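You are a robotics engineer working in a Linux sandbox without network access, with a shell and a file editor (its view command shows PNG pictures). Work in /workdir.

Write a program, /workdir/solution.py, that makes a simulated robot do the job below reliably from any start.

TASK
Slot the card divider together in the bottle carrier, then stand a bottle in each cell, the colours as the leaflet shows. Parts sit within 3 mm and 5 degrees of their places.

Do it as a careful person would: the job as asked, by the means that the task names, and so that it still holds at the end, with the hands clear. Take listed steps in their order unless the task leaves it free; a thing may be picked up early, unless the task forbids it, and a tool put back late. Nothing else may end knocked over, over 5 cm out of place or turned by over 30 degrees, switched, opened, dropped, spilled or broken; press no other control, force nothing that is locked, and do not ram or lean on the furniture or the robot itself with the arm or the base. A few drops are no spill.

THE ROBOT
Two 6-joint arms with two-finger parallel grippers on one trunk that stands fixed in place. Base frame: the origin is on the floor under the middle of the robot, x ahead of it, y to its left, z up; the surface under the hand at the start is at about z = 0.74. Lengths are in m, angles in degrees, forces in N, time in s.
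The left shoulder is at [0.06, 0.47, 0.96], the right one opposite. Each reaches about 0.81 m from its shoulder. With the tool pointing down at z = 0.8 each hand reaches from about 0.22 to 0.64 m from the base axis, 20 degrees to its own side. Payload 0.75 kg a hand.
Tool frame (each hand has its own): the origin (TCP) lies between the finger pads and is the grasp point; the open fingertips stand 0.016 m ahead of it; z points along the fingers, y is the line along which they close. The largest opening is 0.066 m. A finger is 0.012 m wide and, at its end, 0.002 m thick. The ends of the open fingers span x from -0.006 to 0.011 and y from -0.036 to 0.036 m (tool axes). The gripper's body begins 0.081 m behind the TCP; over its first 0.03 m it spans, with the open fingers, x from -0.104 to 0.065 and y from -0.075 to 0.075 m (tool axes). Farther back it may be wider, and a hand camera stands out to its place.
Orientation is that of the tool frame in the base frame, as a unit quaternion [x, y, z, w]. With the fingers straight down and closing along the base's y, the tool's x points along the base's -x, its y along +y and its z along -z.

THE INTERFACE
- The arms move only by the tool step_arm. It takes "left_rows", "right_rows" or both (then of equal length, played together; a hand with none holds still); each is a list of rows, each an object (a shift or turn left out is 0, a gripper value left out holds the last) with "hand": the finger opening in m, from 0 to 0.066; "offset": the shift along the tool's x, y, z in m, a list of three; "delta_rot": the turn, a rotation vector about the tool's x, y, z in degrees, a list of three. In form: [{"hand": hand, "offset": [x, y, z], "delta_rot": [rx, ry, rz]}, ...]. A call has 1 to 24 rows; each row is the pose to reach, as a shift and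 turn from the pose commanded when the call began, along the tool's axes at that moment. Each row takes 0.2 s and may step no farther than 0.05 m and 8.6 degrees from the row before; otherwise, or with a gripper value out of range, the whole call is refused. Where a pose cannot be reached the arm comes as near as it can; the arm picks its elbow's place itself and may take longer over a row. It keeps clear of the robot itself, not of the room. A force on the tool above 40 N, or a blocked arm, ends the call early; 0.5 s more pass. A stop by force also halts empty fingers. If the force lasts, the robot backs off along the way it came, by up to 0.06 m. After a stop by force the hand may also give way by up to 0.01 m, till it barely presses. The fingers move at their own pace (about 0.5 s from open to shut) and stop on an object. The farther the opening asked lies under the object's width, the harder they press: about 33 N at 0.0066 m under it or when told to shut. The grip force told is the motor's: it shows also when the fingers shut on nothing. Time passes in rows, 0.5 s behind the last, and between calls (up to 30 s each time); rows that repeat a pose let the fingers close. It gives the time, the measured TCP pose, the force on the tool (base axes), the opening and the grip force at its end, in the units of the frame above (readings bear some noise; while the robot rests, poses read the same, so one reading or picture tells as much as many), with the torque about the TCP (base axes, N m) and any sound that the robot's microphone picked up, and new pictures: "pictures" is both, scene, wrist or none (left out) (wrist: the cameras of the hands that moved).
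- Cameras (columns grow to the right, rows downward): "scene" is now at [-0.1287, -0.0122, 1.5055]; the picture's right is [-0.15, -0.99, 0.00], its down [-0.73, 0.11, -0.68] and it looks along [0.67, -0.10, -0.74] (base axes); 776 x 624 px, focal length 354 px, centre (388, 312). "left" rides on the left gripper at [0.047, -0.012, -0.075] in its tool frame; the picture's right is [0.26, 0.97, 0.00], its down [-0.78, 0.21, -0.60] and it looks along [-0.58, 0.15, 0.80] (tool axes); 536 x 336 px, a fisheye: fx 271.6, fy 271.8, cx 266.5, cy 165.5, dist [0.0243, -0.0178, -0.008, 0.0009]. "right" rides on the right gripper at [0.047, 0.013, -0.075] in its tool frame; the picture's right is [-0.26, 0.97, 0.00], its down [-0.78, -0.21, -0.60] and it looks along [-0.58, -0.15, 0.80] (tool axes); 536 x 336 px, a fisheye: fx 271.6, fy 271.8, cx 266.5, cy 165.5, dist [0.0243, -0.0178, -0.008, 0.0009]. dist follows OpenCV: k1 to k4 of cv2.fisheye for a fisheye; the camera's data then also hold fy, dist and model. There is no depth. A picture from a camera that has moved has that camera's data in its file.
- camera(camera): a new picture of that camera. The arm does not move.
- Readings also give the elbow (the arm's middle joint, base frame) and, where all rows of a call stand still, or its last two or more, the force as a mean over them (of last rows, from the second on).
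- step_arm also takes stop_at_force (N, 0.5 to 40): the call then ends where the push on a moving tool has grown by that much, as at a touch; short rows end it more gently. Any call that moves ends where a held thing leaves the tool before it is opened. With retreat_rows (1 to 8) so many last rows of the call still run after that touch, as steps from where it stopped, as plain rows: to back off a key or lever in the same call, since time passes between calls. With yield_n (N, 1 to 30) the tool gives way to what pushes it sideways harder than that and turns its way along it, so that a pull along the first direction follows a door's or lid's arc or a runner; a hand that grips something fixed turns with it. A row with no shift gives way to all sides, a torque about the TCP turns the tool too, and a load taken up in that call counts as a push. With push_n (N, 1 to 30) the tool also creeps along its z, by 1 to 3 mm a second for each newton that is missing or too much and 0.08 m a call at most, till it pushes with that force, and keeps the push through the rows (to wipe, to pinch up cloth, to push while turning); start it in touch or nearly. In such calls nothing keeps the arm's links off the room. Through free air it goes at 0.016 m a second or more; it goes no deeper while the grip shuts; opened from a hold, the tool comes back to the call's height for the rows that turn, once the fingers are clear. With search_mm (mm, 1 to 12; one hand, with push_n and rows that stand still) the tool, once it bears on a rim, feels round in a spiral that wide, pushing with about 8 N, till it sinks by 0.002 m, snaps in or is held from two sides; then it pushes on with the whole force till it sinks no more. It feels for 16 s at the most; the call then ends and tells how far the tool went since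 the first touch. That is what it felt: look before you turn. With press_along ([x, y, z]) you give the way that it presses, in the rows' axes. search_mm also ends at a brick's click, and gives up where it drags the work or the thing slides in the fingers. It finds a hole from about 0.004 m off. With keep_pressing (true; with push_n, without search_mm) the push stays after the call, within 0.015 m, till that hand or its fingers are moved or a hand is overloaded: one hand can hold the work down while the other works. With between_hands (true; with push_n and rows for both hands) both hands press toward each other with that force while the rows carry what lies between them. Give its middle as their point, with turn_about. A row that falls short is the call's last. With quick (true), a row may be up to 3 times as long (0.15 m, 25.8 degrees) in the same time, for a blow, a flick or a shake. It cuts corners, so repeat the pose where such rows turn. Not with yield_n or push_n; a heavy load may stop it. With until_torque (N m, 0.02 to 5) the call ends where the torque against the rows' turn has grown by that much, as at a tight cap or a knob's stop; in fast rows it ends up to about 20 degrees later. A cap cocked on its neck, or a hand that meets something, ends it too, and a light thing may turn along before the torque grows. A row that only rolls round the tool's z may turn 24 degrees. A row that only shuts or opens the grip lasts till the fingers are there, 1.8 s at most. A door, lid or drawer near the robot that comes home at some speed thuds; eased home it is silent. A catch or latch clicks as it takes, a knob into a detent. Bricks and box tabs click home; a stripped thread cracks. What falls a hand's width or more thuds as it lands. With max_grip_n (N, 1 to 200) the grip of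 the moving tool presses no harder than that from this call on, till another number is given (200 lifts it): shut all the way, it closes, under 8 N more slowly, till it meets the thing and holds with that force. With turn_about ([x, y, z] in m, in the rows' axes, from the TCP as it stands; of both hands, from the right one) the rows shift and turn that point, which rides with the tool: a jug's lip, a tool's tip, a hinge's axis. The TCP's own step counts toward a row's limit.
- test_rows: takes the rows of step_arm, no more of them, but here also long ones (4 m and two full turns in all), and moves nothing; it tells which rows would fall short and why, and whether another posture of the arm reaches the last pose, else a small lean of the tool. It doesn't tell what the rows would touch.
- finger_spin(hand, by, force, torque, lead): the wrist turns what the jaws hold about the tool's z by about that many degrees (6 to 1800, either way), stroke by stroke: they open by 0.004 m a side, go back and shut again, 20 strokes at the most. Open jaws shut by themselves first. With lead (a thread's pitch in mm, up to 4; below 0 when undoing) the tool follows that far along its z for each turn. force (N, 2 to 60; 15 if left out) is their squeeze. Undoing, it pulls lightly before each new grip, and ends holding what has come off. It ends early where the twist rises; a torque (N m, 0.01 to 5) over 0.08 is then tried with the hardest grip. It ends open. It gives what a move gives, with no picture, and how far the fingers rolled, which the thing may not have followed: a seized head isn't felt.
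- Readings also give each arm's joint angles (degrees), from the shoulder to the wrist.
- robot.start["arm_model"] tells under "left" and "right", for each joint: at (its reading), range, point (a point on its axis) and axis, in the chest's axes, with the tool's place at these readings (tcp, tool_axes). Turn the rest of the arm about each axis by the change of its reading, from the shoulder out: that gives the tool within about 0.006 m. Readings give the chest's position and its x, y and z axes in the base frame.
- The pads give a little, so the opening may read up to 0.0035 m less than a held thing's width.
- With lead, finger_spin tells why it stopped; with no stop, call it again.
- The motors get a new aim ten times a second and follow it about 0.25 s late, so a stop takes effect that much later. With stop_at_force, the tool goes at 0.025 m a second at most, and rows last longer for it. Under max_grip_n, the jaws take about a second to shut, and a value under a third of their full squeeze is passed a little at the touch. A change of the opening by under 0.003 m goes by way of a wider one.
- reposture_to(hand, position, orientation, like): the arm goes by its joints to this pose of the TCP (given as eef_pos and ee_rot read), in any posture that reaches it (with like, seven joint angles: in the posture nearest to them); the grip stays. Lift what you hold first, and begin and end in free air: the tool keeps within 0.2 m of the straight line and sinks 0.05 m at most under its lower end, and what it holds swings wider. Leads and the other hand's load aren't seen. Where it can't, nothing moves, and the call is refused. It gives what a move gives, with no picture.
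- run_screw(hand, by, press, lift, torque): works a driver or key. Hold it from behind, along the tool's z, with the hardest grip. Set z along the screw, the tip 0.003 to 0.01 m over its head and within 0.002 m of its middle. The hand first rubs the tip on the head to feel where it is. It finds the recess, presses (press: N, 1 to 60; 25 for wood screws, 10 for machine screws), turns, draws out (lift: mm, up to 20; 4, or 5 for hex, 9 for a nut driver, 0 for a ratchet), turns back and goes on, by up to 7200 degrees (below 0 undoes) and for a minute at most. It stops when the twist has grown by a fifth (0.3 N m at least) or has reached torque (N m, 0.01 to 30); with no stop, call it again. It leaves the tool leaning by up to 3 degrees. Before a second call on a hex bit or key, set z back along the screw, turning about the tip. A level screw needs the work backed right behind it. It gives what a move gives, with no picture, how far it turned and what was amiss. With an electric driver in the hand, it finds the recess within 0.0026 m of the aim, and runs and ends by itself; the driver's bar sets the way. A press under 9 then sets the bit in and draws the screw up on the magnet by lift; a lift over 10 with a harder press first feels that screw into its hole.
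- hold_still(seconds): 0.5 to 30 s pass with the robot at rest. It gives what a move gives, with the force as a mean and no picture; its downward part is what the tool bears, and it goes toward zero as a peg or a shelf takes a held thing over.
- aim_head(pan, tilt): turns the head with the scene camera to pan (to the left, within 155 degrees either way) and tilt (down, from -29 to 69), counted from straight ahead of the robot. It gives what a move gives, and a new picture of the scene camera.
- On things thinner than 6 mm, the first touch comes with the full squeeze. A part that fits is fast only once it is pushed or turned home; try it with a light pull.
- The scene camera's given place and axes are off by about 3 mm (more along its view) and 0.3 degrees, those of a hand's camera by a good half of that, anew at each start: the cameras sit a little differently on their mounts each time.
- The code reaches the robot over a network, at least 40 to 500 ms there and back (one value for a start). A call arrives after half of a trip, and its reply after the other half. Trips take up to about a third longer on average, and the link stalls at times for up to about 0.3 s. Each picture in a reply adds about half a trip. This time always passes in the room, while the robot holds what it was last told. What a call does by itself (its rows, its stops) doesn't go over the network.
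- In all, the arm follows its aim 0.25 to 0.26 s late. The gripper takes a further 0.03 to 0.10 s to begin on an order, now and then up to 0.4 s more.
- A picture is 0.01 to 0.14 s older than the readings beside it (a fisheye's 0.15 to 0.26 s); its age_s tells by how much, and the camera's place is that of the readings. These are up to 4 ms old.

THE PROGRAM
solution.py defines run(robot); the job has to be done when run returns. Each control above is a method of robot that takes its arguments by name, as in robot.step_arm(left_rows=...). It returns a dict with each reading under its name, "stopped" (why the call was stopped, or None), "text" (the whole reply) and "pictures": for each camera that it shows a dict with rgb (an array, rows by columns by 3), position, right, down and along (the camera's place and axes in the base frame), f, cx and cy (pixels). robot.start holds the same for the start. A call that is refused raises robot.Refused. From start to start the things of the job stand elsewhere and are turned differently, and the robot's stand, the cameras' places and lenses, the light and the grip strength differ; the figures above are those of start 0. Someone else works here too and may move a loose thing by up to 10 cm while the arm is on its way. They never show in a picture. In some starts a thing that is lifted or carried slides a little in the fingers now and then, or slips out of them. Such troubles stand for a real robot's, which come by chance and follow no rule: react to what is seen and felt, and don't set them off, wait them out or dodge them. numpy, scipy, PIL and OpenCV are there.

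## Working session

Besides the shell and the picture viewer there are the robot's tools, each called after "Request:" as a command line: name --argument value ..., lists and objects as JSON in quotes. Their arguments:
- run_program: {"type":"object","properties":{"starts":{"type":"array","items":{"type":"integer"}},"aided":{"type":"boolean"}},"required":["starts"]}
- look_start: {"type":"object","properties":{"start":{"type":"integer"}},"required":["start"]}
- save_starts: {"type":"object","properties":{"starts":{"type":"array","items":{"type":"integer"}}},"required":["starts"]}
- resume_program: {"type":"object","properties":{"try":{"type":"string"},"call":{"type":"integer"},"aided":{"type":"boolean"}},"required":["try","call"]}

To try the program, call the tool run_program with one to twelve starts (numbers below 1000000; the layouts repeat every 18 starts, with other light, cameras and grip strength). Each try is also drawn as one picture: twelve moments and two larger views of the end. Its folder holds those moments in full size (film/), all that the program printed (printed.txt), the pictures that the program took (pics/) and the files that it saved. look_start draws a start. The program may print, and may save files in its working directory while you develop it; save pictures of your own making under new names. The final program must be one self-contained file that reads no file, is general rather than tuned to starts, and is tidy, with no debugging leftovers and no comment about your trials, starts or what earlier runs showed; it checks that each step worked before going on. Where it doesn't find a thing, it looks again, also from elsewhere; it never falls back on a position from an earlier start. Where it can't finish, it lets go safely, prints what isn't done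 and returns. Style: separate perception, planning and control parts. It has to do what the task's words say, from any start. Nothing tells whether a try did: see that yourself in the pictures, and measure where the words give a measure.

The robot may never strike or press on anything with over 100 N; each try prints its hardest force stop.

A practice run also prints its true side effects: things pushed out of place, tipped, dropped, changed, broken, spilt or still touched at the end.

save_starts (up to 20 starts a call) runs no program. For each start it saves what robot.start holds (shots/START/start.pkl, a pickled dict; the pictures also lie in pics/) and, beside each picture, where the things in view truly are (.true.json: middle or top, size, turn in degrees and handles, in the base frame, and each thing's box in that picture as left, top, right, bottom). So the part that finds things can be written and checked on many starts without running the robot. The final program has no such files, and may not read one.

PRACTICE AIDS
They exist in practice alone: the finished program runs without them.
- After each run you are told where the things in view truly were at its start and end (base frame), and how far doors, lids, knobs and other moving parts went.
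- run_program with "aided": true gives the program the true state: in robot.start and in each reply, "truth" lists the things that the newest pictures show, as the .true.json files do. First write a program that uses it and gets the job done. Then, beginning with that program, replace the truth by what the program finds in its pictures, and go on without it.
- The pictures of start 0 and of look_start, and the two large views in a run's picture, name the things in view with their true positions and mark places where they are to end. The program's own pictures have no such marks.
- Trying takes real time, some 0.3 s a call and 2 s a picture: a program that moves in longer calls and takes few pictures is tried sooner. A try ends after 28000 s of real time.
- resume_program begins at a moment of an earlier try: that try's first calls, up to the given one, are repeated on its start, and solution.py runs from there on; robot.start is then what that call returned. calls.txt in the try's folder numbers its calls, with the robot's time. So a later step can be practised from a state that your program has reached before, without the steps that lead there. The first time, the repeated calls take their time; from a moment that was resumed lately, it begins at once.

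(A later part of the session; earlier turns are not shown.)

```bash
cd /workdir && ls && wc -l src/*.py && cat src/a_geometry.py
```

```text
dev
pics
runs
shots
solution.py
src
start0
   241 src/a_geometry.py
    79 src/b_shapes.py
   432 src/c_fit.py
   395 src/d_survey.py
   504 src/e_plan.py
   143 src/f_arm.py
   359 src/g_skills.py
   193 src/h_job.py
  2346 total
"""Slot the card divider into the bottle carrier and fill its cells as the leaflet shows.

Parts: geometry (frames, sizes, the arms' kinematics), perception (contour fits, the survey of the table, the leaflet),
planning (clearance, grasps, paths) and control (arm motion, skills, the job).
Lengths are in metres, angles in radians; a pose is a 4 x 4 matrix, a twist is [shift, rotation vector].
"""
import itertools
from collections import Counter
from dataclasses import dataclass, replace

import cv2
import numpy as np
from scipy.ndimage import map_coordinates, maximum_filter
from scipy.spatial import KDTree
from scipy.spatial.transform import Rotation, Slerp

# ======================================================================================================================
# Geometry
# ======================================================================================================================

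MM = 0.001
DEG = np.pi / 180
X, Y, Z = np.eye(3)
SIDES = ("left", "right")

TABLE = 0.74
# A thing's frame is at the middle of its foot, x along its length, z up.
SIZE = {
    "carrier": np.array([0.205, 0.105, 0.055]),
    "mat": np.array([0.2596, 0.1596, 0.002]),
    "long": np.array([0.196, 0.003, 0.082]),
    "short": np.array([0.096, 0.003, 0.082]),
    "stand": np.array([0.040, 0.028, 0.018]),
    "bottle": np.array([0.042, 0.042, 0.138]),
    "leaflet": np.array([0.420, 0.002, 0.297]),
}
STRIPS = ("long", "short")
WALL = 0.004
FLOOR = 0.004
PITCH = 0.05
PLACE_TOLERANCE, LEAN_TOLERANCE = 3 * MM, 4 * DEG
STRIP_HEIGHT = SIZE["long"][2]
# The middles of a strip's slots, which reach from its top or its foot to half its height.
SLOTS = {"long": np.outer([-PITCH, 0, PITCH], X) + 0.75 * STRIP_HEIGHT * Z, "short": 0.25 * STRIP_HEIGHT * Z[None]}
SLOT_WIDTH = 0.004
BOTTLE_RADIUS, BOTTLE_HEIGHT, CAP_RADIUS, CAP_HEIGHT = 0.021, 0.138, 0.010, 0.018
BOTTLE_WEIGHT = 1.1
BOTTLE_PROFILE = [(0.019, 0.0), (0.021, 0.002), (0.021, 0.088), (0.0165, 0.099), (0.008, 0.107)]


def unit(v):
    return v / (np.linalg.norm(v, axis=-1, keepdims=True) + 1e-12)


def rot(axis, angle):
    """Rotation matrix (or a stack of them) about a unit axis."""
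    k = np.cross(np.eye(3), axis)
    angle = np.asarray(angle, float)[..., None, None]
    return np.eye(3) + np.sin(angle) * k + (1 - np.cos(angle)) * (k @ k)


def pose(position=(0, 0, 0), rotation=np.eye(3)):
    position = np.asarray(position, float)
    T = np.zeros(np.broadcast_shapes(position.shape[:-1], rotation.shape[:-2]) + (4, 4))
    T[..., :3, :3], T[..., :3, 3], T[..., 3, 3] = rotation, position, 1
    return T


def on_table(x, y, yaw=0.0, height=0.0):
    return pose([x, y, TABLE + height], rot(Z, yaw))


def inverse(T):
    return np.linalg.inv(T)


def carry(T, points):
    """Points given in the frame T, in the frame that T is given in."""
    return np.asarray(points, float) @ T[:3, :3].T + T[:3, 3]


def shifted(T, shift):
    return pose(shift) @ T


def twisted(T, twist, pivot):
    """The pose turned about the pivot and shifted."""
    R = Rotation.from_rotvec(twist[3:]).as_matrix()
    return pose(pivot - R @ pivot + twist[:3], R) @ T


def twist_between(A, B, pivot):
    """The twist about the pivot that takes pose A to pose B."""
    D = B @ inverse(A)
    return np.r_[carry(D, pivot) - pivot, Rotation.from_matrix(D[:3, :3]).as_rotvec()]


def repivot(old, new):
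    """Matrix that turns a twist about one pivot into the same motion about another."""
    M = np.eye(6)
    M[:3, 3:] = np.cross(np.asarray(new) - old, np.eye(3))
    return M


def line(A, B, steps):
    """Poses from A (left out) straight to B."""
    twist = twist_between(A, B, A[:3, 3])
    return np.array([twisted(A, twist * (k + 1) / steps, A[:3, 3]) for k in range(steps)])


def heading(v):
    return np.arctan2(v[..., 1], v[..., 0])


def lean(T):
    return np.arccos(np.clip(T[2, 2], -1, 1))


def flat_distance(A, B):
    return np.linalg.norm(A[:2, 3] - B[:2, 3])


def tool_rotation(azimuth, tilt, roll=np.pi):
    """Fingers tilted from straight down toward the azimuth; at a roll of pi the hand's camera is on top."""
    return rot(Z, azimuth) @ rot(Y, np.pi - np.asarray(tilt)) @ rot(Z, roll)


HALF_TURN = pose(rotation=rot(Z, np.pi))


class Chain:
    """Kinematics of one arm, both as its motors read and as it truly stands.

    `errors` holds six joint offsets, six sags per N m of gravity torque, a shift of the whole arm, and the twist of
    the hand's camera on its mount. `slack` is what these left unexplained in the last picture.
    """

    UPPER_ARM = np.array([0.05955, 0.0, 0.3])
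    FOREARM = 0.3
    HAND = 0.1997
    ERROR_SPREAD = np.r_[np.array([2, 1.5, 2, 3.5, 3, 4, 0.01, 0.1, 0.3, 0.3, 0.3, 0.3]) * DEG,
                         [8 * MM] * 3, [1.3 * MM] * 3, [0.2 * DEG] * 3]

    def __init__(self, side, start):
        model = start["arm_model"][side]
        limits = np.delete(model["range"], 2, axis=0) * DEG
        self.side = side
        self.signs = np.array([-1, 1, 1, -1, 1, -1]) if model["axis"][0][2] < 0 else np.ones(6)
        self.low, self.high = limits.T
        self.shoulder = np.array(model["point"][1]) + np.round(start["chest position"], 3)
        self.errors = np.zeros(len(self.ERROR_SPREAD))
        self.slack = np.eye(4)

    def links(self, q):
        """Elbow, wrist and the rotations of the six links."""
        rotations = [rot(Z, q[..., 0])]
        for k, axis in enumerate((Y, Y, Z, Y, Z), 1):
            rotations.append(rotations[-1] @ rot(axis, q[..., k]))
        elbow = self.shoulder + rotations[1] @ self.UPPER_ARM
        return elbow, elbow + rotations[2][..., 2] * self.FOREARM, rotations

    def read_pose(self, q):
        _, wrist, rotations = self.links(q)
        return pose(wrist + rotations[5][..., 2] * self.HAND, rotations[5])

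    def gravity(self, q, burden=0.0):
        """Torque about each joint of the arm's weight and of a weight in the fingers."""
        elbow, wrist, R = self.links(q)
        weights = [(1, 7.8, self.shoulder + R[1] @ [0.02, 0, 0.21]), (2, 2.9, elbow + R[2] @ [0, 0, 0.105]),
                   (3, 3.9, elbow + R[2] @ [0, 0, 0.25]), (4, 1.1, wrist + R[4] @ [0, 0, 0.047]),
                   (5, 5.9, wrist + R[5] @ [-0.024, 0, 0.11]), (5, burden, wrist + R[5] @ [0, 0, self.HAND])]
        origins = [self.shoulder, self.shoulder, elbow, wrist, wrist, wrist]
        axes = [R[k][..., column] for k, column in enumerate((2, 1, 1, 2, 1, 2))]
        torque = np.zeros(q.shape)
        for joint, (link, weight, centre) in itertools.product(range(1, 6), weights):
            if link >= joint:
                arm, axis = centre - origins[joint], axes[joint]
                torque[..., joint] += weight * (arm[..., 0] * axis[..., 1] - arm[..., 1] * axis[..., 0])
        return torque

    def true_joints(self, q, errors=None):
        errors = self.errors if errors is None else errors
        return q + errors[..., :6] + errors[..., 6:12] * self.gravity(q)

    def modelled_pose(self, q, errors):
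        return shifted(self.read_pose(self.true_joints(q, errors)), errors[..., 12:15])

    def true_pose(self, q):
        return self.modelled_pose(q, self.errors) @ self.slack

    def wrist_offset(self, T):
        """From the shoulder to the wrist for a true tool pose."""
        return T[..., :3, 3] - T[..., :3, 2] * self.HAND - self.errors[12:15] - self.shoulder

    def solve(self, T):
        """Joint readings at which the tool truly has the pose T (elbow up); NaN beyond reach."""
        T = T @ inverse(self.slack)
        wrist = self.wrist_offset(T)
        span, upper = np.linalg.norm(wrist, axis=-1), np.linalg.norm(self.UPPER_ARM)
        crank = np.arctan2(self.UPPER_ARM[0], self.UPPER_ARM[2])
        with np.errstate(invalid="ignore"):
            elbow = np.arccos((span ** 2 - upper ** 2 - self.FOREARM ** 2) / (2 * upper * self.FOREARM)) + crank
            rise = np.arccos((span ** 2 + upper ** 2 - self.FOREARM ** 2) / (2 * upper * span))
        shoulder = np.arccos(wrist[..., 2] / span) - rise - crank
        M = np.swapaxes(rot(Z, heading(wrist)) @ rot(Y, shoulder + elbow), -1, -2) @ T[..., :3, :3]
        true = np.stack([heading(wrist), shoulder, elbow, np.arctan2(M[..., 1, 2], M[..., 0, 2]),
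                         np.arccos(np.clip(M[..., 2, 2], -1, 1)), np.arctan2(M[..., 2, 1], -M[..., 2, 0])], -1)
        q = true - self.errors[:6]
        return q - self.errors[6:12] * self.gravity(q)

    def divide(self, stops, shift, turn):
        """Joint angles from the first stop (left out) through the others, no step moving the tool by more."""
        path = []
        for a, b in zip(stops, stops[1:]):
            steps, excess = 0, np.inf
            while excess > 1:
                steps = max(steps + 1, int(steps * min(excess, 100)))
                q = np.linspace(a, b, steps + 1)
                T = self.read_pose(q)
                D = inverse(T[:-1]) @ T[1:]
                excess = max(np.linalg.norm(D[:, :3, 3], axis=1).max() / shift, np.abs(b - a).max() / steps / 2 / turn,
                             Rotation.from_matrix(D[:, :3, :3]).magnitude().max() / turn)
            path.extend(q[1:])

    def jacobian(self, q):
        """Twist of the tool about its TCP for each joint."""
        elbow, wrist, R = self.links(q)
        tcp = wrist + R[5][:, 2] * self.HAND
        axes = np.array([R[k][:, column] for k, column in enumerate((2, 1, 1, 2, 1, 2))])
        origins = np.array([self.shoulder, self.shoulder, elbow, wrist, wrist, wrist])
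        return np.c_[np.cross(axes, tcp - origins), axes].T

    def joints_from(self, reply):
        """Joint angles that best agree with both the rounded joint readings and the read tool pose."""
        q = np.delete(reply[self.side + "_joint angles"], 2) * DEG * self.signs
        read = pose(reply[self.side + "_eef_pos"], Rotation.from_quat(reply[self.side + "_ee_rot"]).as_matrix())
        weight = 1 / np.r_[[0.2 * MM] * 3, [0.05 * DEG] * 3]
        rows = np.r_[self.jacobian(q) * weight[:, None], np.eye(6) / (0.035 * DEG)]
        gap = twist_between(self.read_pose(q), read, read[:3, 3]) * weight
        return q + np.linalg.lstsq(rows, np.r_[gap, np.zeros(6)], rcond=None)[0]
```

```bash
cd /workdir && cat src/g_skills.py
```

```text
# ======================================================================================================================
# Control: both arms and the cameras
# ======================================================================================================================

class Rig:
    """Moves the arms among the things and past each other, and looks with the cameras."""

    def __init__(self, robot, table):
        self.robot, self.table = robot, table
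        self.arms = [Arm(robot, side) for side in SIDES]
        self.surveyed = False

    def arm_at(self, station):
        return next(arm for arm in self.arms if arm.chain is station.chain)

    def other(self, arm):
        return next(other for other in self.arms if other is not arm)

    def room(self, arm):
        """Till all parts are found, a bottle may stand anywhere."""
        level = TABLE if self.surveyed else TABLE + BOTTLE_HEIGHT
        return Room(self.table.things(arm.load), self.other(arm).balls(), level)

    def route(self, arm, goal):
        balls = arm.tool_balls() if arm.load else np.r_[arm.tool_balls(), hand_balls(WIDE_OPEN)]
        upright = bool(arm.load) and arm.load.kind == "bottle"
        path = plan_route(arm.chain, arm.q, goal, balls, self.room(arm), upright)
        return plan_route(arm.chain, arm.q, goal, balls, self.room(arm)) if path is None and upright else path

    def travel(self, arm, goal, right_of_way=True):
        """Bring the arm to a posture, an empty hand wide open; with right of way the other arm is parked if need be."""
        path = self.route(arm, goal)
        if path is None and right_of_way:
            self.park(self.other(arm))
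            path = self.route(arm, goal)
        if path is None:
            raise Trouble(f"the {arm.side} arm has no free way")
        arm.follow(path, None if arm.load else WIDE_OPEN)

    def park(self, arm, right_of_way=False):
        goal = parked(arm.chain, arm.q)
        if travel(arm.q, goal) > 5 * DEG:
            self.travel(arm, goal, right_of_way)

    def approach(self, station):
        """Clear the station of the other arm and go to its top."""
        arm = self.arm_at(station)
        other = self.other(arm)
        if not other.load and Room([], other.balls(), level=0).clearance(*station.swept(WIDE_OPEN)).min() < 0.025:
            self.park(other, right_of_way=True)
        self.travel(arm, station.joints[-1], not other.load)
        return arm

    def scene_view(self):
        picture = self.robot.camera(camera="scene")["pictures"]["scene"]
        centres, radii = joined([arm.balls() for arm in self.arms])
        return View(picture["rgb"], Lens(picture), frame_of(picture), self.table.things(), (centres, radii + 0.01))

    def hand_views(self, arms):
        reply = self.robot.hold_still(seconds=0.5)
        for arm in self.arms:
            arm.chain.slack = np.eye(4)
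            arm.note(reply)
        return [View(self.robot.camera(camera=arm.side)["pictures"][arm.side]["rgb"], arm.calibration.lens,
                     arm.calibration.camera_pose(arm.q, arm.chain.errors), self.table.things(),
                     self.other(arm).balls(), arm.opening) for arm in arms]

    def look(self, arms, things, plays=(), sought=()):
        """Take a picture with each arm's camera and bring the things, the loads and the arms into line with them."""
        views, holders = self.hand_views(arms), [arm for arm in arms if arm.load]
        expected = [view.pose for view in views]
        own = [arm.calibration.play(arm.q, [view, arm.load] if arm.load else [view]) for arm, view in zip(arms, views)]
        things, plays = [*(arm.load for arm in holders), *things], [*own, *plays, *(a.load_play() for a in holders)]
        others, carrier = self.table.things(), self.table.carrier
        if not locate(views, things, plays, others, sought):
            raise NotSeen("not seen where expected: " + " or ".join(thing.name for thing in sought))
        for arm, view, T, play in zip(arms, views, expected, own):
            if carrier in things and support([view], carrier, others) > 0.7:
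                arm.calibration.learn(arm.q, T, view.pose, play)
            arm.calibration.pin(arm.q, view.pose)
        for thing in sought:
            if thing.kind in STRIPS and not thing.fallen:
                find_slide(views, thing, self.table.things(thing))
        for arm in holders:
            by_the_cap = arm.load.kind == "bottle" and not arm.load.fallen
            if by_the_cap and len(views) > 1 and arm.load.pose[2, 3] > TABLE + STRIP_HEIGHT:
                find_swing(views, arm.load, self.table.things(arm.load))
            arm.in_hand = inverse(arm.pose) @ arm.load.pose
        return views


# ======================================================================================================================
# Control: skills
# ======================================================================================================================

RIM = SIZE["carrier"][2] - FLOOR
END_PLAY = 0.5 * MM
HOVER = 1.5 * MM
HELD_UP = 3.6 * MM
# How high over its place a load is first looked at.
FIRST_LOOK = {"long": 0.073, "short": 0.104, "bottle": 0.125}


def shut_on(arm, thing, station):
    arm.grip(0.0)
    if not arm.feels(thing):
        arm.grip(station.opening)
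        raise Trouble(f"the {arm.side} hand missed the {thing.name}")


def close_on(arm, thing, way, station):
    """From just above, shut the fingers on a thing; `way` turns its frame to that in which the grasp is given.
    Gives the tool's pose before they shut."""
    grasp = station.grasp
    arm.settle(thing.pose @ way @ grasp, np.zeros(3), 1.8 * MM)
    unloaded = arm.pose
    shut_on(arm, thing, station)
    # The pads centre the thing and square it, so only its place in their plane is left over.
    offset = twist_between(inverse(grasp), inverse(arm.pose) @ thing.pose @ way, np.zeros(3))
    arm.load, arm.in_hand = thing, twisted(inverse(grasp), offset * [1, 0, 1, 0, 1, 0], np.zeros(3))
    return unloaded


def pinch_tab(arm, strip, way, station):
    """A lying strip is too wide for the hand: run one fingertip into a slot and pinch the tab beside it."""
    frame = strip.pose @ way
    down, inward = (OVER_CARD + 3 * MM) * Y, np.sign(STRIP_HEIGHT / 2 - station.grasp[2, 3]) * 0.018 * Z
    arm.settle(frame @ station.grasp, FINGERTIP, 0.8 * MM)
    arm.glide(*(frame @ shifted(station.grasp, shift) for shift in (down, down + inward)), step=3 * MM)
    shut_on(arm, strip, station)
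    arm.load, arm.in_hand = strip, inverse(arm.pose) @ frame


def check_load(arm):
    if not arm.feels(arm.load):
        raise Trouble(f"the {arm.load.name} has left the {arm.side} hand")


def draw_out(arm, unloaded):
    """Pull a strip out of its stand. It would bind there if it pushed the fingers aside, so they hold against that."""
    aim, counter = unloaded, unloaded @ inverse(arm.pose)
    for _ in range(3):
        aim = counter @ aim
        aim[2, 3] = unloaded[2, 3]
        arm.glide(aim, shifted(aim, RISES[1] * Z), step=5 * MM)
        if arm.pose[2, 3] > unloaded[2, 3] + SIZE["stand"][2] + 2 * MM:
            return
    raise Trouble(f"the {arm.load.name} binds in its stand")


def reach_for(rig, thing, station):
    """Come down to just over a thing, looking at it on the way. Gives the arm, and the `way` that close_on takes."""
    way, expected = inverse(thing.pose) @ station.pose, thing.pose
    arm = rig.approach(station)
    # A hand that leans for a fallen part may look past it from up here.
    rig.look([arm], [thing], [loose_play(thing, 5 * MM, 2 * DEG)], [] if thing.fallen else [thing])
    if not thing.fallen and flat_distance(thing.pose, expected) > 0.018:
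        raise NotSeen(f"the {thing.name} is not where it was")
    arm.move_over(thing.pose @ way @ station.grasp, RISES[-1], 0.035, station.opening)
    rig.look([arm], [thing], [loose_play(thing, 3 * MM, DEG)], [thing])
    return arm, way


def drag(rig, strip, leg):
    """Press the fingertips on a lying strip, draw it over the table, and see that it has come along."""
    arm, way = reach_for(rig, strip, leg.start)
    start, end = (T @ shifted(leg.start.grasp, 2 * OVER_CARD * Y) for T in (strip.pose @ way, leg.end.pose))
    arm.glide(start, end, step=4 * MM)
    strip.pose = shifted(leg.end.pose, (arm.pose[:3, 3] - end[:3, 3]) * [1, 1, 0])
    arm.rise(RISES[-1])
    arm.grip(WIDE_OPEN)
    rig.look([arm], [strip], [loose_play(strip, 8 * MM, 6 * DEG)], [strip])


def take(rig, thing, station):
    arm, way = reach_for(rig, thing, station)
    unloaded = (pinch_tab if thing.fallen and thing.kind in STRIPS else close_on)(arm, thing, way, station)
    try:
        if thing.kind in STRIPS and not thing.fallen:
            draw_out(arm, unloaded)
        arm.rise(station.pose[2, 3] + RISES[-1] - thing.pose[2, 3])
    except Trouble:
        if thing.pose[2, 3] < station.pose[2, 3] + RISES[1]:
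            arm.let_go(station.opening)
        raise
    check_load(arm)


def hand_over(rig, giving, taking):
    giver = rig.approach(giving)
    giver.move_over(giving.pose @ giving.grasp, RISES[2], 0.0)
    taker, part, way = rig.approach(taking), giver.load, inverse(giving.pose) @ taking.pose
    check_load(giver)
    rig.look([taker, giver], [], [], [part])
    taker.move_over(part.pose @ way @ taking.grasp, RISES[2], RISES[1], taking.opening)
    close_on(taker, part, way, taking)
    back, up = (0.1, 0.0) if part.fallen else (0.04, 0.03)
    part.fallen = False
    giver.let_go(giving.opening)
    giver.glide(shifted(giver.pose @ pose(-back * Z), up * Z))
    check_load(taker)


def set_down(rig, station):
    arm = rig.approach(station)
    thing = arm.load
    arm.move_over(station.pose @ station.grasp, RISES[-1], RISES[1])
    check_load(arm)
    rig.look([arm], [], [], [thing])
    arm.glide(shifted(station.pose, 6 * MM * Z) @ inverse(arm.in_hand))
    arm.glide(shifted(station.pose, -2 * MM * Z) @ inverse(arm.in_hand), step=3 * MM)
    arm.let_go(station.opening)
    thing.pose = station.pose
    arm.rise(RISES[3])
    rig.look([arm], [thing], [sliding(thing, 3 * MM)], [thing])


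def post_watcher(rig, arm, station):
    """Bring the free hand's camera to where it sees the load over its place; the arms that can look at it."""
    watcher, table = rig.other(arm), rig.table
    hovering = replace(arm.load, pose=shifted(station.pose, max(FIRST_LOOK[arm.load.kind] - 0.025, 0.08) * Z))
    goal = plan_watch(watcher.calibration, watcher.q, hovering, table.carrier, table.things(arm.load),
                      station.swept(arm.opening))
    if goal is None or rig.route(watcher, goal) is None:
        return [arm]
    rig.travel(watcher, goal, right_of_way=False)
    return [arm, watcher]


class Insertion:
    """Brings a hand's load home in the carrier. Targets are poses of the load in the carrier's frame."""

    def __init__(self, rig, station, place):
        self.rig, self.table, self.station, self.place = rig, rig.table, station, place
        self.opening = station.opening
        self.home = inverse(rig.table.carrier.pose) @ station.pose
        self.arm = rig.approach(station)
        self.part = self.arm.load
        self.eyes = post_watcher(rig, self.arm, station)

    def tool_at(self, target):
        return self.table.in_carrier(target) @ inverse(self.arm.in_hand)

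    def measure(self):
        check_load(self.arm)
        self.rig.look(self.eyes, self.table.landmarks, [self.table.carrier_play()], [self.table.carrier, self.part])

    def miss(self, target):
        """How far the ends of the load's foot are from where the target has them, along the carrier's axes."""
        foot = np.outer([-0.5, 0.5], X * SIZE[self.part.kind][0])
        return carry(inverse(self.table.carrier.pose) @ self.part.pose, foot) - carry(target, foot)

    def align(self, target):
        """In free air: look, and bring the load to the target, till a look finds it nearly there."""
        for _ in range(4):
            self.measure()
            if np.abs(self.miss(target) * [1, 1, 0.2]).max() < 4 * MM:
                return
            self.arm.glide(self.tool_at(target))
        raise Trouble(f"the {self.part.name} does not come to rest over the {self.place.name}")

    def lower(self, start, *targets):
        """Go through the targets; where the load does not get there, go back to the start, look, and try again."""
        allowance = np.zeros(3)
        for _ in range(4):
            self.arm.glide(*(self.tool_at(shifted(T, allowance)) for T in (start, *targets)), step=5 * MM)
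            miss = self.miss(targets[-1])
            if max(np.abs(miss[:, :2]).max(), miss[:, 2].max()) < HELD_UP:
                return
            allowance[:2] -= LEARNING * miss[:, :2].mean(0).clip(-3 * MM, 3 * MM)
            self.arm.glide(self.tool_at(start), step=5 * MM)
            self.measure()
        raise Trouble(f"the {self.part.name} is blocked on its way into the {self.place.name}")

    def descend(self, start, *stages):
        """Lower by stages, each of which ends shortly past an edge that the load may meet."""
        for stage in stages:
            self.lower(start, *stage)
            start = stage[-1]

    def above(self, height, aside=(0, 0)):
        return shifted(self.home, [*aside, height])

    def nosing(self, depth, gap, tail=10 * MM):
        """The strip with its far corner so deep under the rim and so far from the wall, its near one higher by tail."""
        length = SIZE[self.part.kind][0]
        corner = [length / 2 + END_PLAY - gap - max(depth, 0) * tail / length, 0, RIM - depth]
        return self.home @ pose(corner, rot(Y, np.arcsin(tail / length))) @ pose(-length / 2 * X)

    def slot_strip(self):
        """The far corner goes into its groove and up to the wall; then the near end has room to swing in."""
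        poised = self.nosing(-5 * MM, 2.3 * MM)
        if self.part.kind == "short":
            over_slot = self.above(STRIP_HEIGHT + 6 * MM)
            self.align(over_slot)
            self.descend(over_slot, [self.above(STRIP_HEIGHT - 9 * MM)], [poised])
            self.measure()
        else:
            self.align(poised)
        back = -END_PLAY * self.home[:2, 0]
        self.descend(poised, [self.nosing(3 * MM, 2.3 * MM), self.nosing(6 * MM, -1.3 * MM)],
                     [self.nosing(7 * MM, -1.5 * MM, 0.0)],
                     [self.nosing(14 * MM, -1.5 * MM, 0.0), self.above(0.025, back)], [self.above(HOVER, back)])

    def stand_bottle(self):
        """The foot passes the divider's top a little outward, and then the lower rim along the divider."""
        x, y = self.place.offset[:2, 3]
        outward = np.array([np.sign(x) * (abs(x) > PITCH), np.sign(y)]) * MM
        poised = self.above(STRIP_HEIGHT + 0.01, 3 * outward)
        self.align(poised)
        self.descend(poised, [self.above(STRIP_HEIGHT - 7 * MM, 3 * outward)],
                     [self.above(RIM + 8 * MM, -2.2 * outward), self.above(RIM - 7 * MM, -2.2 * outward)],
                     [self.above(HOVER + RUN_UP + 3 * MM)])

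    def check_depth(self):
        self.measure()
        miss = self.miss(self.home)
        if np.abs(miss[:, :2]).max() > 7 * MM or miss[:, 2].max() > (0.022 if self.part.kind == "bottle" else 7 * MM):
            raise Trouble(f"the {self.part.name} has not gone home in the {self.place.name}")

    def release(self):
        """Let go of the load, a bottle centred just over the floor, and see how it sits."""
        arm, part, table = self.arm, self.part, self.table
        if part.kind == "bottle":
            arm.settle(self.tool_at(self.above(HOVER)), carry(arm.in_hand, 0.02 * Z), 1.1 * MM, tries=6)
        arm.let_go(self.opening)
        part.pose = table.in_carrier(self.home)
        arm.rise(RISES[3])
        arm.grip(WIDE_OPEN)
        seat = (sliding(part, 2 * MM) if part.kind == "bottle"
                else play_in(part.pose, [part], np.array([1, 1, 2]) * MM, np.array([1, 1, 0.5]) * DEG))
        riding = sliding(table.carrier, 2 * MM, 0.7 * DEG, [*table.seated, part])
        self.rig.look(self.eyes, [part, *table.landmarks], [riding, seat], [table.carrier, part])

    def grip_again(self):
        self.arm.move_over(self.part.pose @ self.station.grasp, RISES[3], RISES[1], self.opening)
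        close_on(self.arm, self.part, np.eye(4), self.station)
        if self.part.kind in STRIPS:
            self.lower(self.above(2 * HOVER), self.home)

    def carry_out(self):
        arm, part, table = self.arm, self.part, self.table
        arm.move_over(self.tool_at(self.home), RISES[-1], FIRST_LOOK[part.kind])
        if part.kind == "bottle":
            self.stand_bottle()
        else:
            self.slot_strip()
        self.check_depth()
        self.release()
        for tolerance in np.array([1.8, 1.8, 2.0, 2.2, 2.5]) * MM:
            if not table.sits_right(part, self.place, tolerance):
                self.grip_again()
                self.release()
        if not table.sits_right(part, self.place):
            raise Trouble(f"the {part.name} does not sit right in the {self.place.name}")
        table.loose.remove(part)
        self.place.part = part
```

```bash
cd /workdir && cp /tmp/final_021.py solution.py && cat src/f_arm.py src/h_job.py
```

```text
# ======================================================================================================================
# Control: moving an arm
# ======================================================================================================================

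RUN_UP = 9 * MM
# The share of a miss that the next try allows for; the rest is scatter.
LEARNING = 0.35


class Trouble(Exception):
    """A step did not work."""


class NotSeen(Trouble):
    """A picture does not show a thing where it was thought to be."""


class Arm:
    """Drives one arm along joint paths, leading each joint by its sag and by the friction in its way of travel."""

    SAG = np.array([0, 0.165, 0.18, 0.55, 0.55, 0]) * DEG
    FRICTION = np.array([0.27, 0.18, 0.40, 0.14, 0.11, 0.28]) * DEG
    FRICTION_PER_LOAD = np.array([0, 0.077, 0, 0.15, 0, 0]) * DEG
    REVERSAL = np.array([0.05, 0.1, 0.12, 0.15, 0.15, 0.2]) * DEG
    LEAST_ELBOW = 17 * DEG

    def __init__(self, robot, side):
        self.robot, self.side = robot, side
        self.chain = Chain(side, robot.start)
        self.load = self.in_hand = None
        self.note(robot.start)
        self.calibration = Calibration(self.chain, self.q, robot.start["pictures"][side])
        self.command = self.resting_command()

    def note(self, reply):
        self.q = self.chain.joints_from(reply)
        self.opening = reply[self.side + "_gripper_width"]
        if self.load:
            self.load.pose = self.pose @ self.in_hand

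    @property
    def pose(self):
        return self.chain.true_pose(self.q)

    def tool_balls(self):
        balls = hand_balls(self.opening)
        return np.r_[balls, load_balls(self.load.kind, self.in_hand)] if self.load else balls

    def balls(self):
        return arm_balls(self.chain, self.q, hand_balls(self.opening))

    def trail(self, q, way):
        """How far the joints come to rest from their command after travelling this way."""
        torque = self.chain.gravity(q, BOTTLE_WEIGHT if self.load and self.load.kind == "bottle" else 0.0)
        return self.SAG * torque - way * (self.FRICTION + self.FRICTION_PER_LOAD * np.abs(torque))

    def resting_command(self):
        return self.q - self.trail(self.q, 0.0)

    def anchor(self):
        """In free air: command an absolute pose, so that later steps, which are relative, start from a known one."""
        self.command = self.resting_command()
        T = self.chain.read_pose(self.command)
        like = np.insert(self.command * self.chain.signs / DEG, 2, 0.0)
        self.note(self.robot.reposture_to(hand=self.side, position=T[:3, 3].tolist(), like=like.tolist(),
                                          orientation=Rotation.from_matrix(T[:3, :3]).as_quat().tolist()))

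    def send(self, commands, opening=None, **options):
        """Play joint commands as rows, as many calls as that takes."""
        commands = self.chain.divide([self.command, *commands], 0.045, 8 * DEG)
        for first in range(0, len(commands), 24):
            part = commands[first:first + 24]
            steps = inverse(self.chain.read_pose(self.command)) @ self.chain.read_pose(part)
            rows = [{"offset": T[:3, 3].round(6).tolist(),
                     "delta_rot": Rotation.from_matrix(T[:3, :3]).as_rotvec(degrees=True).round(4).tolist()}
                    for T in steps]
            if opening is not None:
                rows = [dict(row, hand=opening) for row in rows]
            reply = self.robot.step_arm(**{self.side + "_rows": rows}, **options)
            self.note(reply)
            self.command = part[-1]
            if reply["stopped"] or "out of reach" in reply["text"]:
                self.command = self.resting_command()
                raise Trouble(f"the {self.side} arm stopped: {reply['stopped'] or 'out of reach'}")

    def follow(self, path, opening=None):
        """Move through the joint readings of the path, one row each."""
        if np.isnan(path).any():
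            raise Trouble(f"the {self.side} arm does not reach")
        commands, way = [], np.zeros(6)
        for before, q in zip([self.q, *path], path):
            way = np.clip(way + (q - before) / self.REVERSAL, -1, 1)
            commands.append(q - self.trail(q, way))
        low = np.where(np.arange(6) == 2, self.LEAST_ELBOW, self.chain.low + 0.5 * DEG)
        self.send(np.clip(commands, low, self.chain.high - 0.5 * DEG), opening)

    def glide(self, *goals, step=0.012):
        """Move the tool in straight lines through true poses."""
        poses = [self.pose]
        for goal in goals:
            twist = twist_between(poses[-1], goal, goal[:3, 3])
            rows = int(max(np.linalg.norm(twist[:3]) / step, np.linalg.norm(twist[3:]) / (2 * DEG))) + 1
            poses.extend(line(poses[-1], goal, rows))
        self.follow(self.chain.solve(np.array(poses[1:])))

    def settle(self, goal, point, tolerance, tries=4):
        """Come down to a pose, anew from just above till a point of the tool's frame is where it should be.
        Shorter corrections would get lost in the joints' friction."""
        aim = goal
        for _ in range(tries):
            run_up = [shifted(aim, RUN_UP * Z)] if self.pose[2, 3] < aim[2, 3] + RUN_UP else []
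            self.glide(*run_up, aim, step=7 * MM)
            miss = carry(self.pose, point) - carry(goal, point)
            if np.linalg.norm(miss * [1, 1, 0.5]) < tolerance:
                break
            aim = shifted(aim, -LEARNING * miss.clip(-3 * MM, 3 * MM))

    def move_over(self, T, first, last, opening=None):
        """Move up or down between two heights above a pose, gently at both ends."""
        share = (1 - np.cos(np.linspace(0, np.pi, int(abs(last - first) / 0.018) + 3)[1:])) / 2
        self.follow(self.chain.solve(raised(self.chain, T, first + share * (last - first))[0]), opening)

    def rise(self, height):
        self.move_over(self.pose, 0.0, height)

    def grip(self, opening):
        self.send([self.resting_command()], opening)

    def feels(self, thing):
        """Whether the shut fingers stand as far apart as the thing keeps them."""
        low, high = (0.011, 0.024) if thing.kind == "bottle" else (0.001, 0.008)
        return low < self.opening < high or (thing.fallen and 0.034 < self.opening < 0.05)

    def let_go(self, opening):
        self.load = None
        self.grip(opening)

    def load_play(self):
        """How the load may sit otherwise than thought: it can slide and swivel between the pads."""
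        turn = [2, 3, 1] if self.load.fallen else [0.7, 1.8, 0.7] if self.load.kind == "bottle" else [0.5, 3, 0.5]
        return play_in(self.pose, [self.load], np.array([3, 1.2, 3]) * MM, np.array(turn) * DEG)


# ======================================================================================================================
# Control: the job
# ======================================================================================================================

HEAD_AIMS = [(-6, 50), (12, 46), (-22, 54)]
OVERVIEWS = {"left": [(0.42, 0.28), (0.62, 0.28), (0.62, 0.05)],
             "right": [(0.33, -0.1), (0.62, -0.14), (0.62, -0.42), (0.36, -0.42)]}
CALIBRATION_VIEWS = 5
MOST_STEPS, MOST_TROUBLES = 150, 6


class Job:
    def __init__(self, robot):
        self.robot, self.table = robot, Table()
        self.rig = Rig(robot, self.table)
        self.scene = None
        self.surveys = 0
        # The part that a hand last went for and, if that was to take it, the station at which it did.
        self.part = self.source = None

    def park_arms(self):
        for arm in self.rig.arms:
            self.rig.park(arm, right_of_way=True)

    def find_carrier(self):
        """With the arms out of the way, find the carrier in the scene camera, turning the head if need be."""
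        self.park_arms()
        for pan, tilt in HEAD_AIMS:
            self.robot.aim_head(pan=pan, tilt=tilt)
            self.scene = self.rig.scene_view()
            if self.table.find_fixtures([self.scene]):
                return
        raise NotSeen("the carrier or the leaflet is not to be seen")

    def calibrate(self, arm):
        """Look at the carrier from several postures to learn how the arm truly stands."""
        views = []
        for _ in range(2 * CALIBRATION_VIEWS):
            if len(arm.calibration.sightings) >= CALIBRATION_VIEWS:
                return views
            goal = plan_calibration_view(arm.calibration, arm.q, self.table.carrier, self.rig.room(arm))
            if goal is not None:
                self.rig.travel(arm, goal)
                views += self.rig.look([arm], self.table.landmarks, [], [self.table.carrier])
        raise Trouble(f"the {arm.side} hand's camera does not show the carrier well enough")

    def overview(self, arm):
        """Pictures of the arm's half of the table, from somewhat other places at each survey."""
        views, table = [], self.table
        aside = rot(Z, 2.4 * self.surveys) @ X * min(self.surveys, 1) * 0.05
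        for x, y in OVERVIEWS[arm.side]:
            aim = aside + [x, y, TABLE + 0.06]
            goal = plan_overview(arm.calibration, arm.q, aim, table.carrier, self.rig.room(arm))
            if goal is not None:
                self.rig.travel(arm, goal)
                views += self.rig.look([arm], table.landmarks, [table.carrier_play()])
        return views

    def survey(self):
        """Find all parts with the hands' cameras, looking again from elsewhere while one is missing."""
        table, views = self.table, []
        self.find_carrier()
        for _ in range(3):
            for arm in reversed(self.rig.arms):
                self.rig.park(self.rig.other(arm), right_of_way=True)
                views += self.calibrate(arm) + self.overview(arm)
            self.surveys += 1
            table.take_stock(views, self.scene)
            if self.surveys > 1:
                table.add_dropped(views, self.scene)
            if not table.lacking():
                self.rig.surveyed = True
                return
        raise Trouble("no part found for the " + ", ".join(place.name for place in table.lacking()))

    def holding(self):
        """The load of the hand that has one, and how that hand stands."""
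        arm = next((arm for arm in self.rig.arms if arm.load), None)
        return (arm.load, Station(arm.chain, arm.load.pose, inverse(arm.in_hand), arm.q[None])) if arm else (None, None)

    def spots(self):
        things = self.table.things(self.holding()[0])
        return [spot for spot in free_spots(things) if looks_bare(self.scene, spot, things)]

    def draw_clear(self):
        """Draw a strip that lies where no hand can pick it up to a better place. Whether there was a way."""
        place = self.table.open_places[0]
        for part in self.table.loose:
            if part.fallen and part.kind in STRIPS and place.takes(part) and part is not self.part:
                leg = plan_drag([arm.chain for arm in self.rig.arms], part, self.table.things(part))
                if leg:
                    self.part, self.source = part, None
                    drag(self.rig, part, leg)
                    return True
        return False

    def step(self):
        """Do the one thing that brings the next open place nearer to being filled."""
        rig, table = self.rig, self.table
        for arm in rig.arms:
            arm.chain.slack = np.eye(4)
        load, held = self.holding()
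        plan = plan_step([arm.chain for arm in rig.arms], table, self.spots(), load, held)
        rescue_failed = self.source and self.part.fallen
        if not load and (plan is None or rescue_failed) and self.draw_clear():
            return
        if plan is None:
            raise Trouble(f"no way to fill the {table.open_places[0].name}")
        thing, place, legs = plan
        if not load:
            self.part, self.source = thing, legs[0].start
            take(rig, thing, self.source)
        elif len(legs) == 1 and place:
            Insertion(rig, legs[0].end, place).carry_out()
        elif thing.kind == "bottle" and not thing.fallen:
            set_down(rig, legs[0].end)
        else:
            hand_over(rig, legs[0].end, legs[1].start)

    def lift_hands(self):
        for arm in self.rig.arms:
            if arm.load and not arm.feels(arm.load):
                self.table.forget(arm.load)
                arm.let_go(OPENING_INSIDE[arm.load.kind])
            lowest = arm.load.pose[2, 3] if arm.load else arm.pose[2, 3] - 0.03
            if lowest < TABLE + RISES[-1] - 0.01:
                arm.rise(TABLE + RISES[-1] - lowest)
            arm.anchor()

    def put_down(self):
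        """Put a strip or a fallen part back where the hand took it; stand any other load on a free spot."""
        load, held = self.holding()
        if not load:
            return
        if held.chain is self.source.chain and (load.fallen or load.kind in STRIPS):
            set_down(self.rig, self.source)
            return
        legs = plan_aside([held.chain], self.table, load, self.spots(), held)
        if legs:
            set_down(self.rig, legs[0].end)

    def recover(self, trouble):
        """Lift the hands clear. A bottle in hand is put down for a new grip; with empty hands all is surveyed anew."""
        self.lift_hands()
        load = self.holding()[0]
        if not load:
            self.table.forget(self.part)
            self.rig.surveyed = False
            return
        if load.kind == "bottle" and not load.fallen:
            self.put_down()
        if isinstance(trouble, NotSeen):
            self.find_carrier()

    def work(self):
        """Fill the places one by one; give up where one and the same place has seen too many troubles."""
        troubles, trouble = Counter(), Trouble()
        for _ in range(MOST_STEPS):
            places = self.table.open_places
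            if not places or troubles[places[0]] > MOST_TROUBLES:
                break
            try:
                if trouble:
                    self.recover(trouble)
                trouble = None
                if self.rig.surveyed:
                    self.step()
                else:
                    self.survey()
            except (Trouble, self.robot.Refused) as error:
                print(f"Trouble: {error}.")
                trouble = error
                troubles[places[0]] += 1

    def finish(self):
        """Put down what a hand still holds, take the hands away, and tell how far the job is done."""
        for action in (self.lift_hands, self.put_down, self.park_arms):
            try:
                action()
            except (Trouble, self.robot.Refused) as error:
                print(f"Trouble: {error}.")
        if self.table.open_places:
            print("Not done: nothing sits in the " + ", ".join(place.name for place in self.table.open_places) + ".")
        else:
            print("Done: the divider and all bottles are in place.")


def run(robot):
    job = Job(robot)
    job.work()
    job.finish()
```

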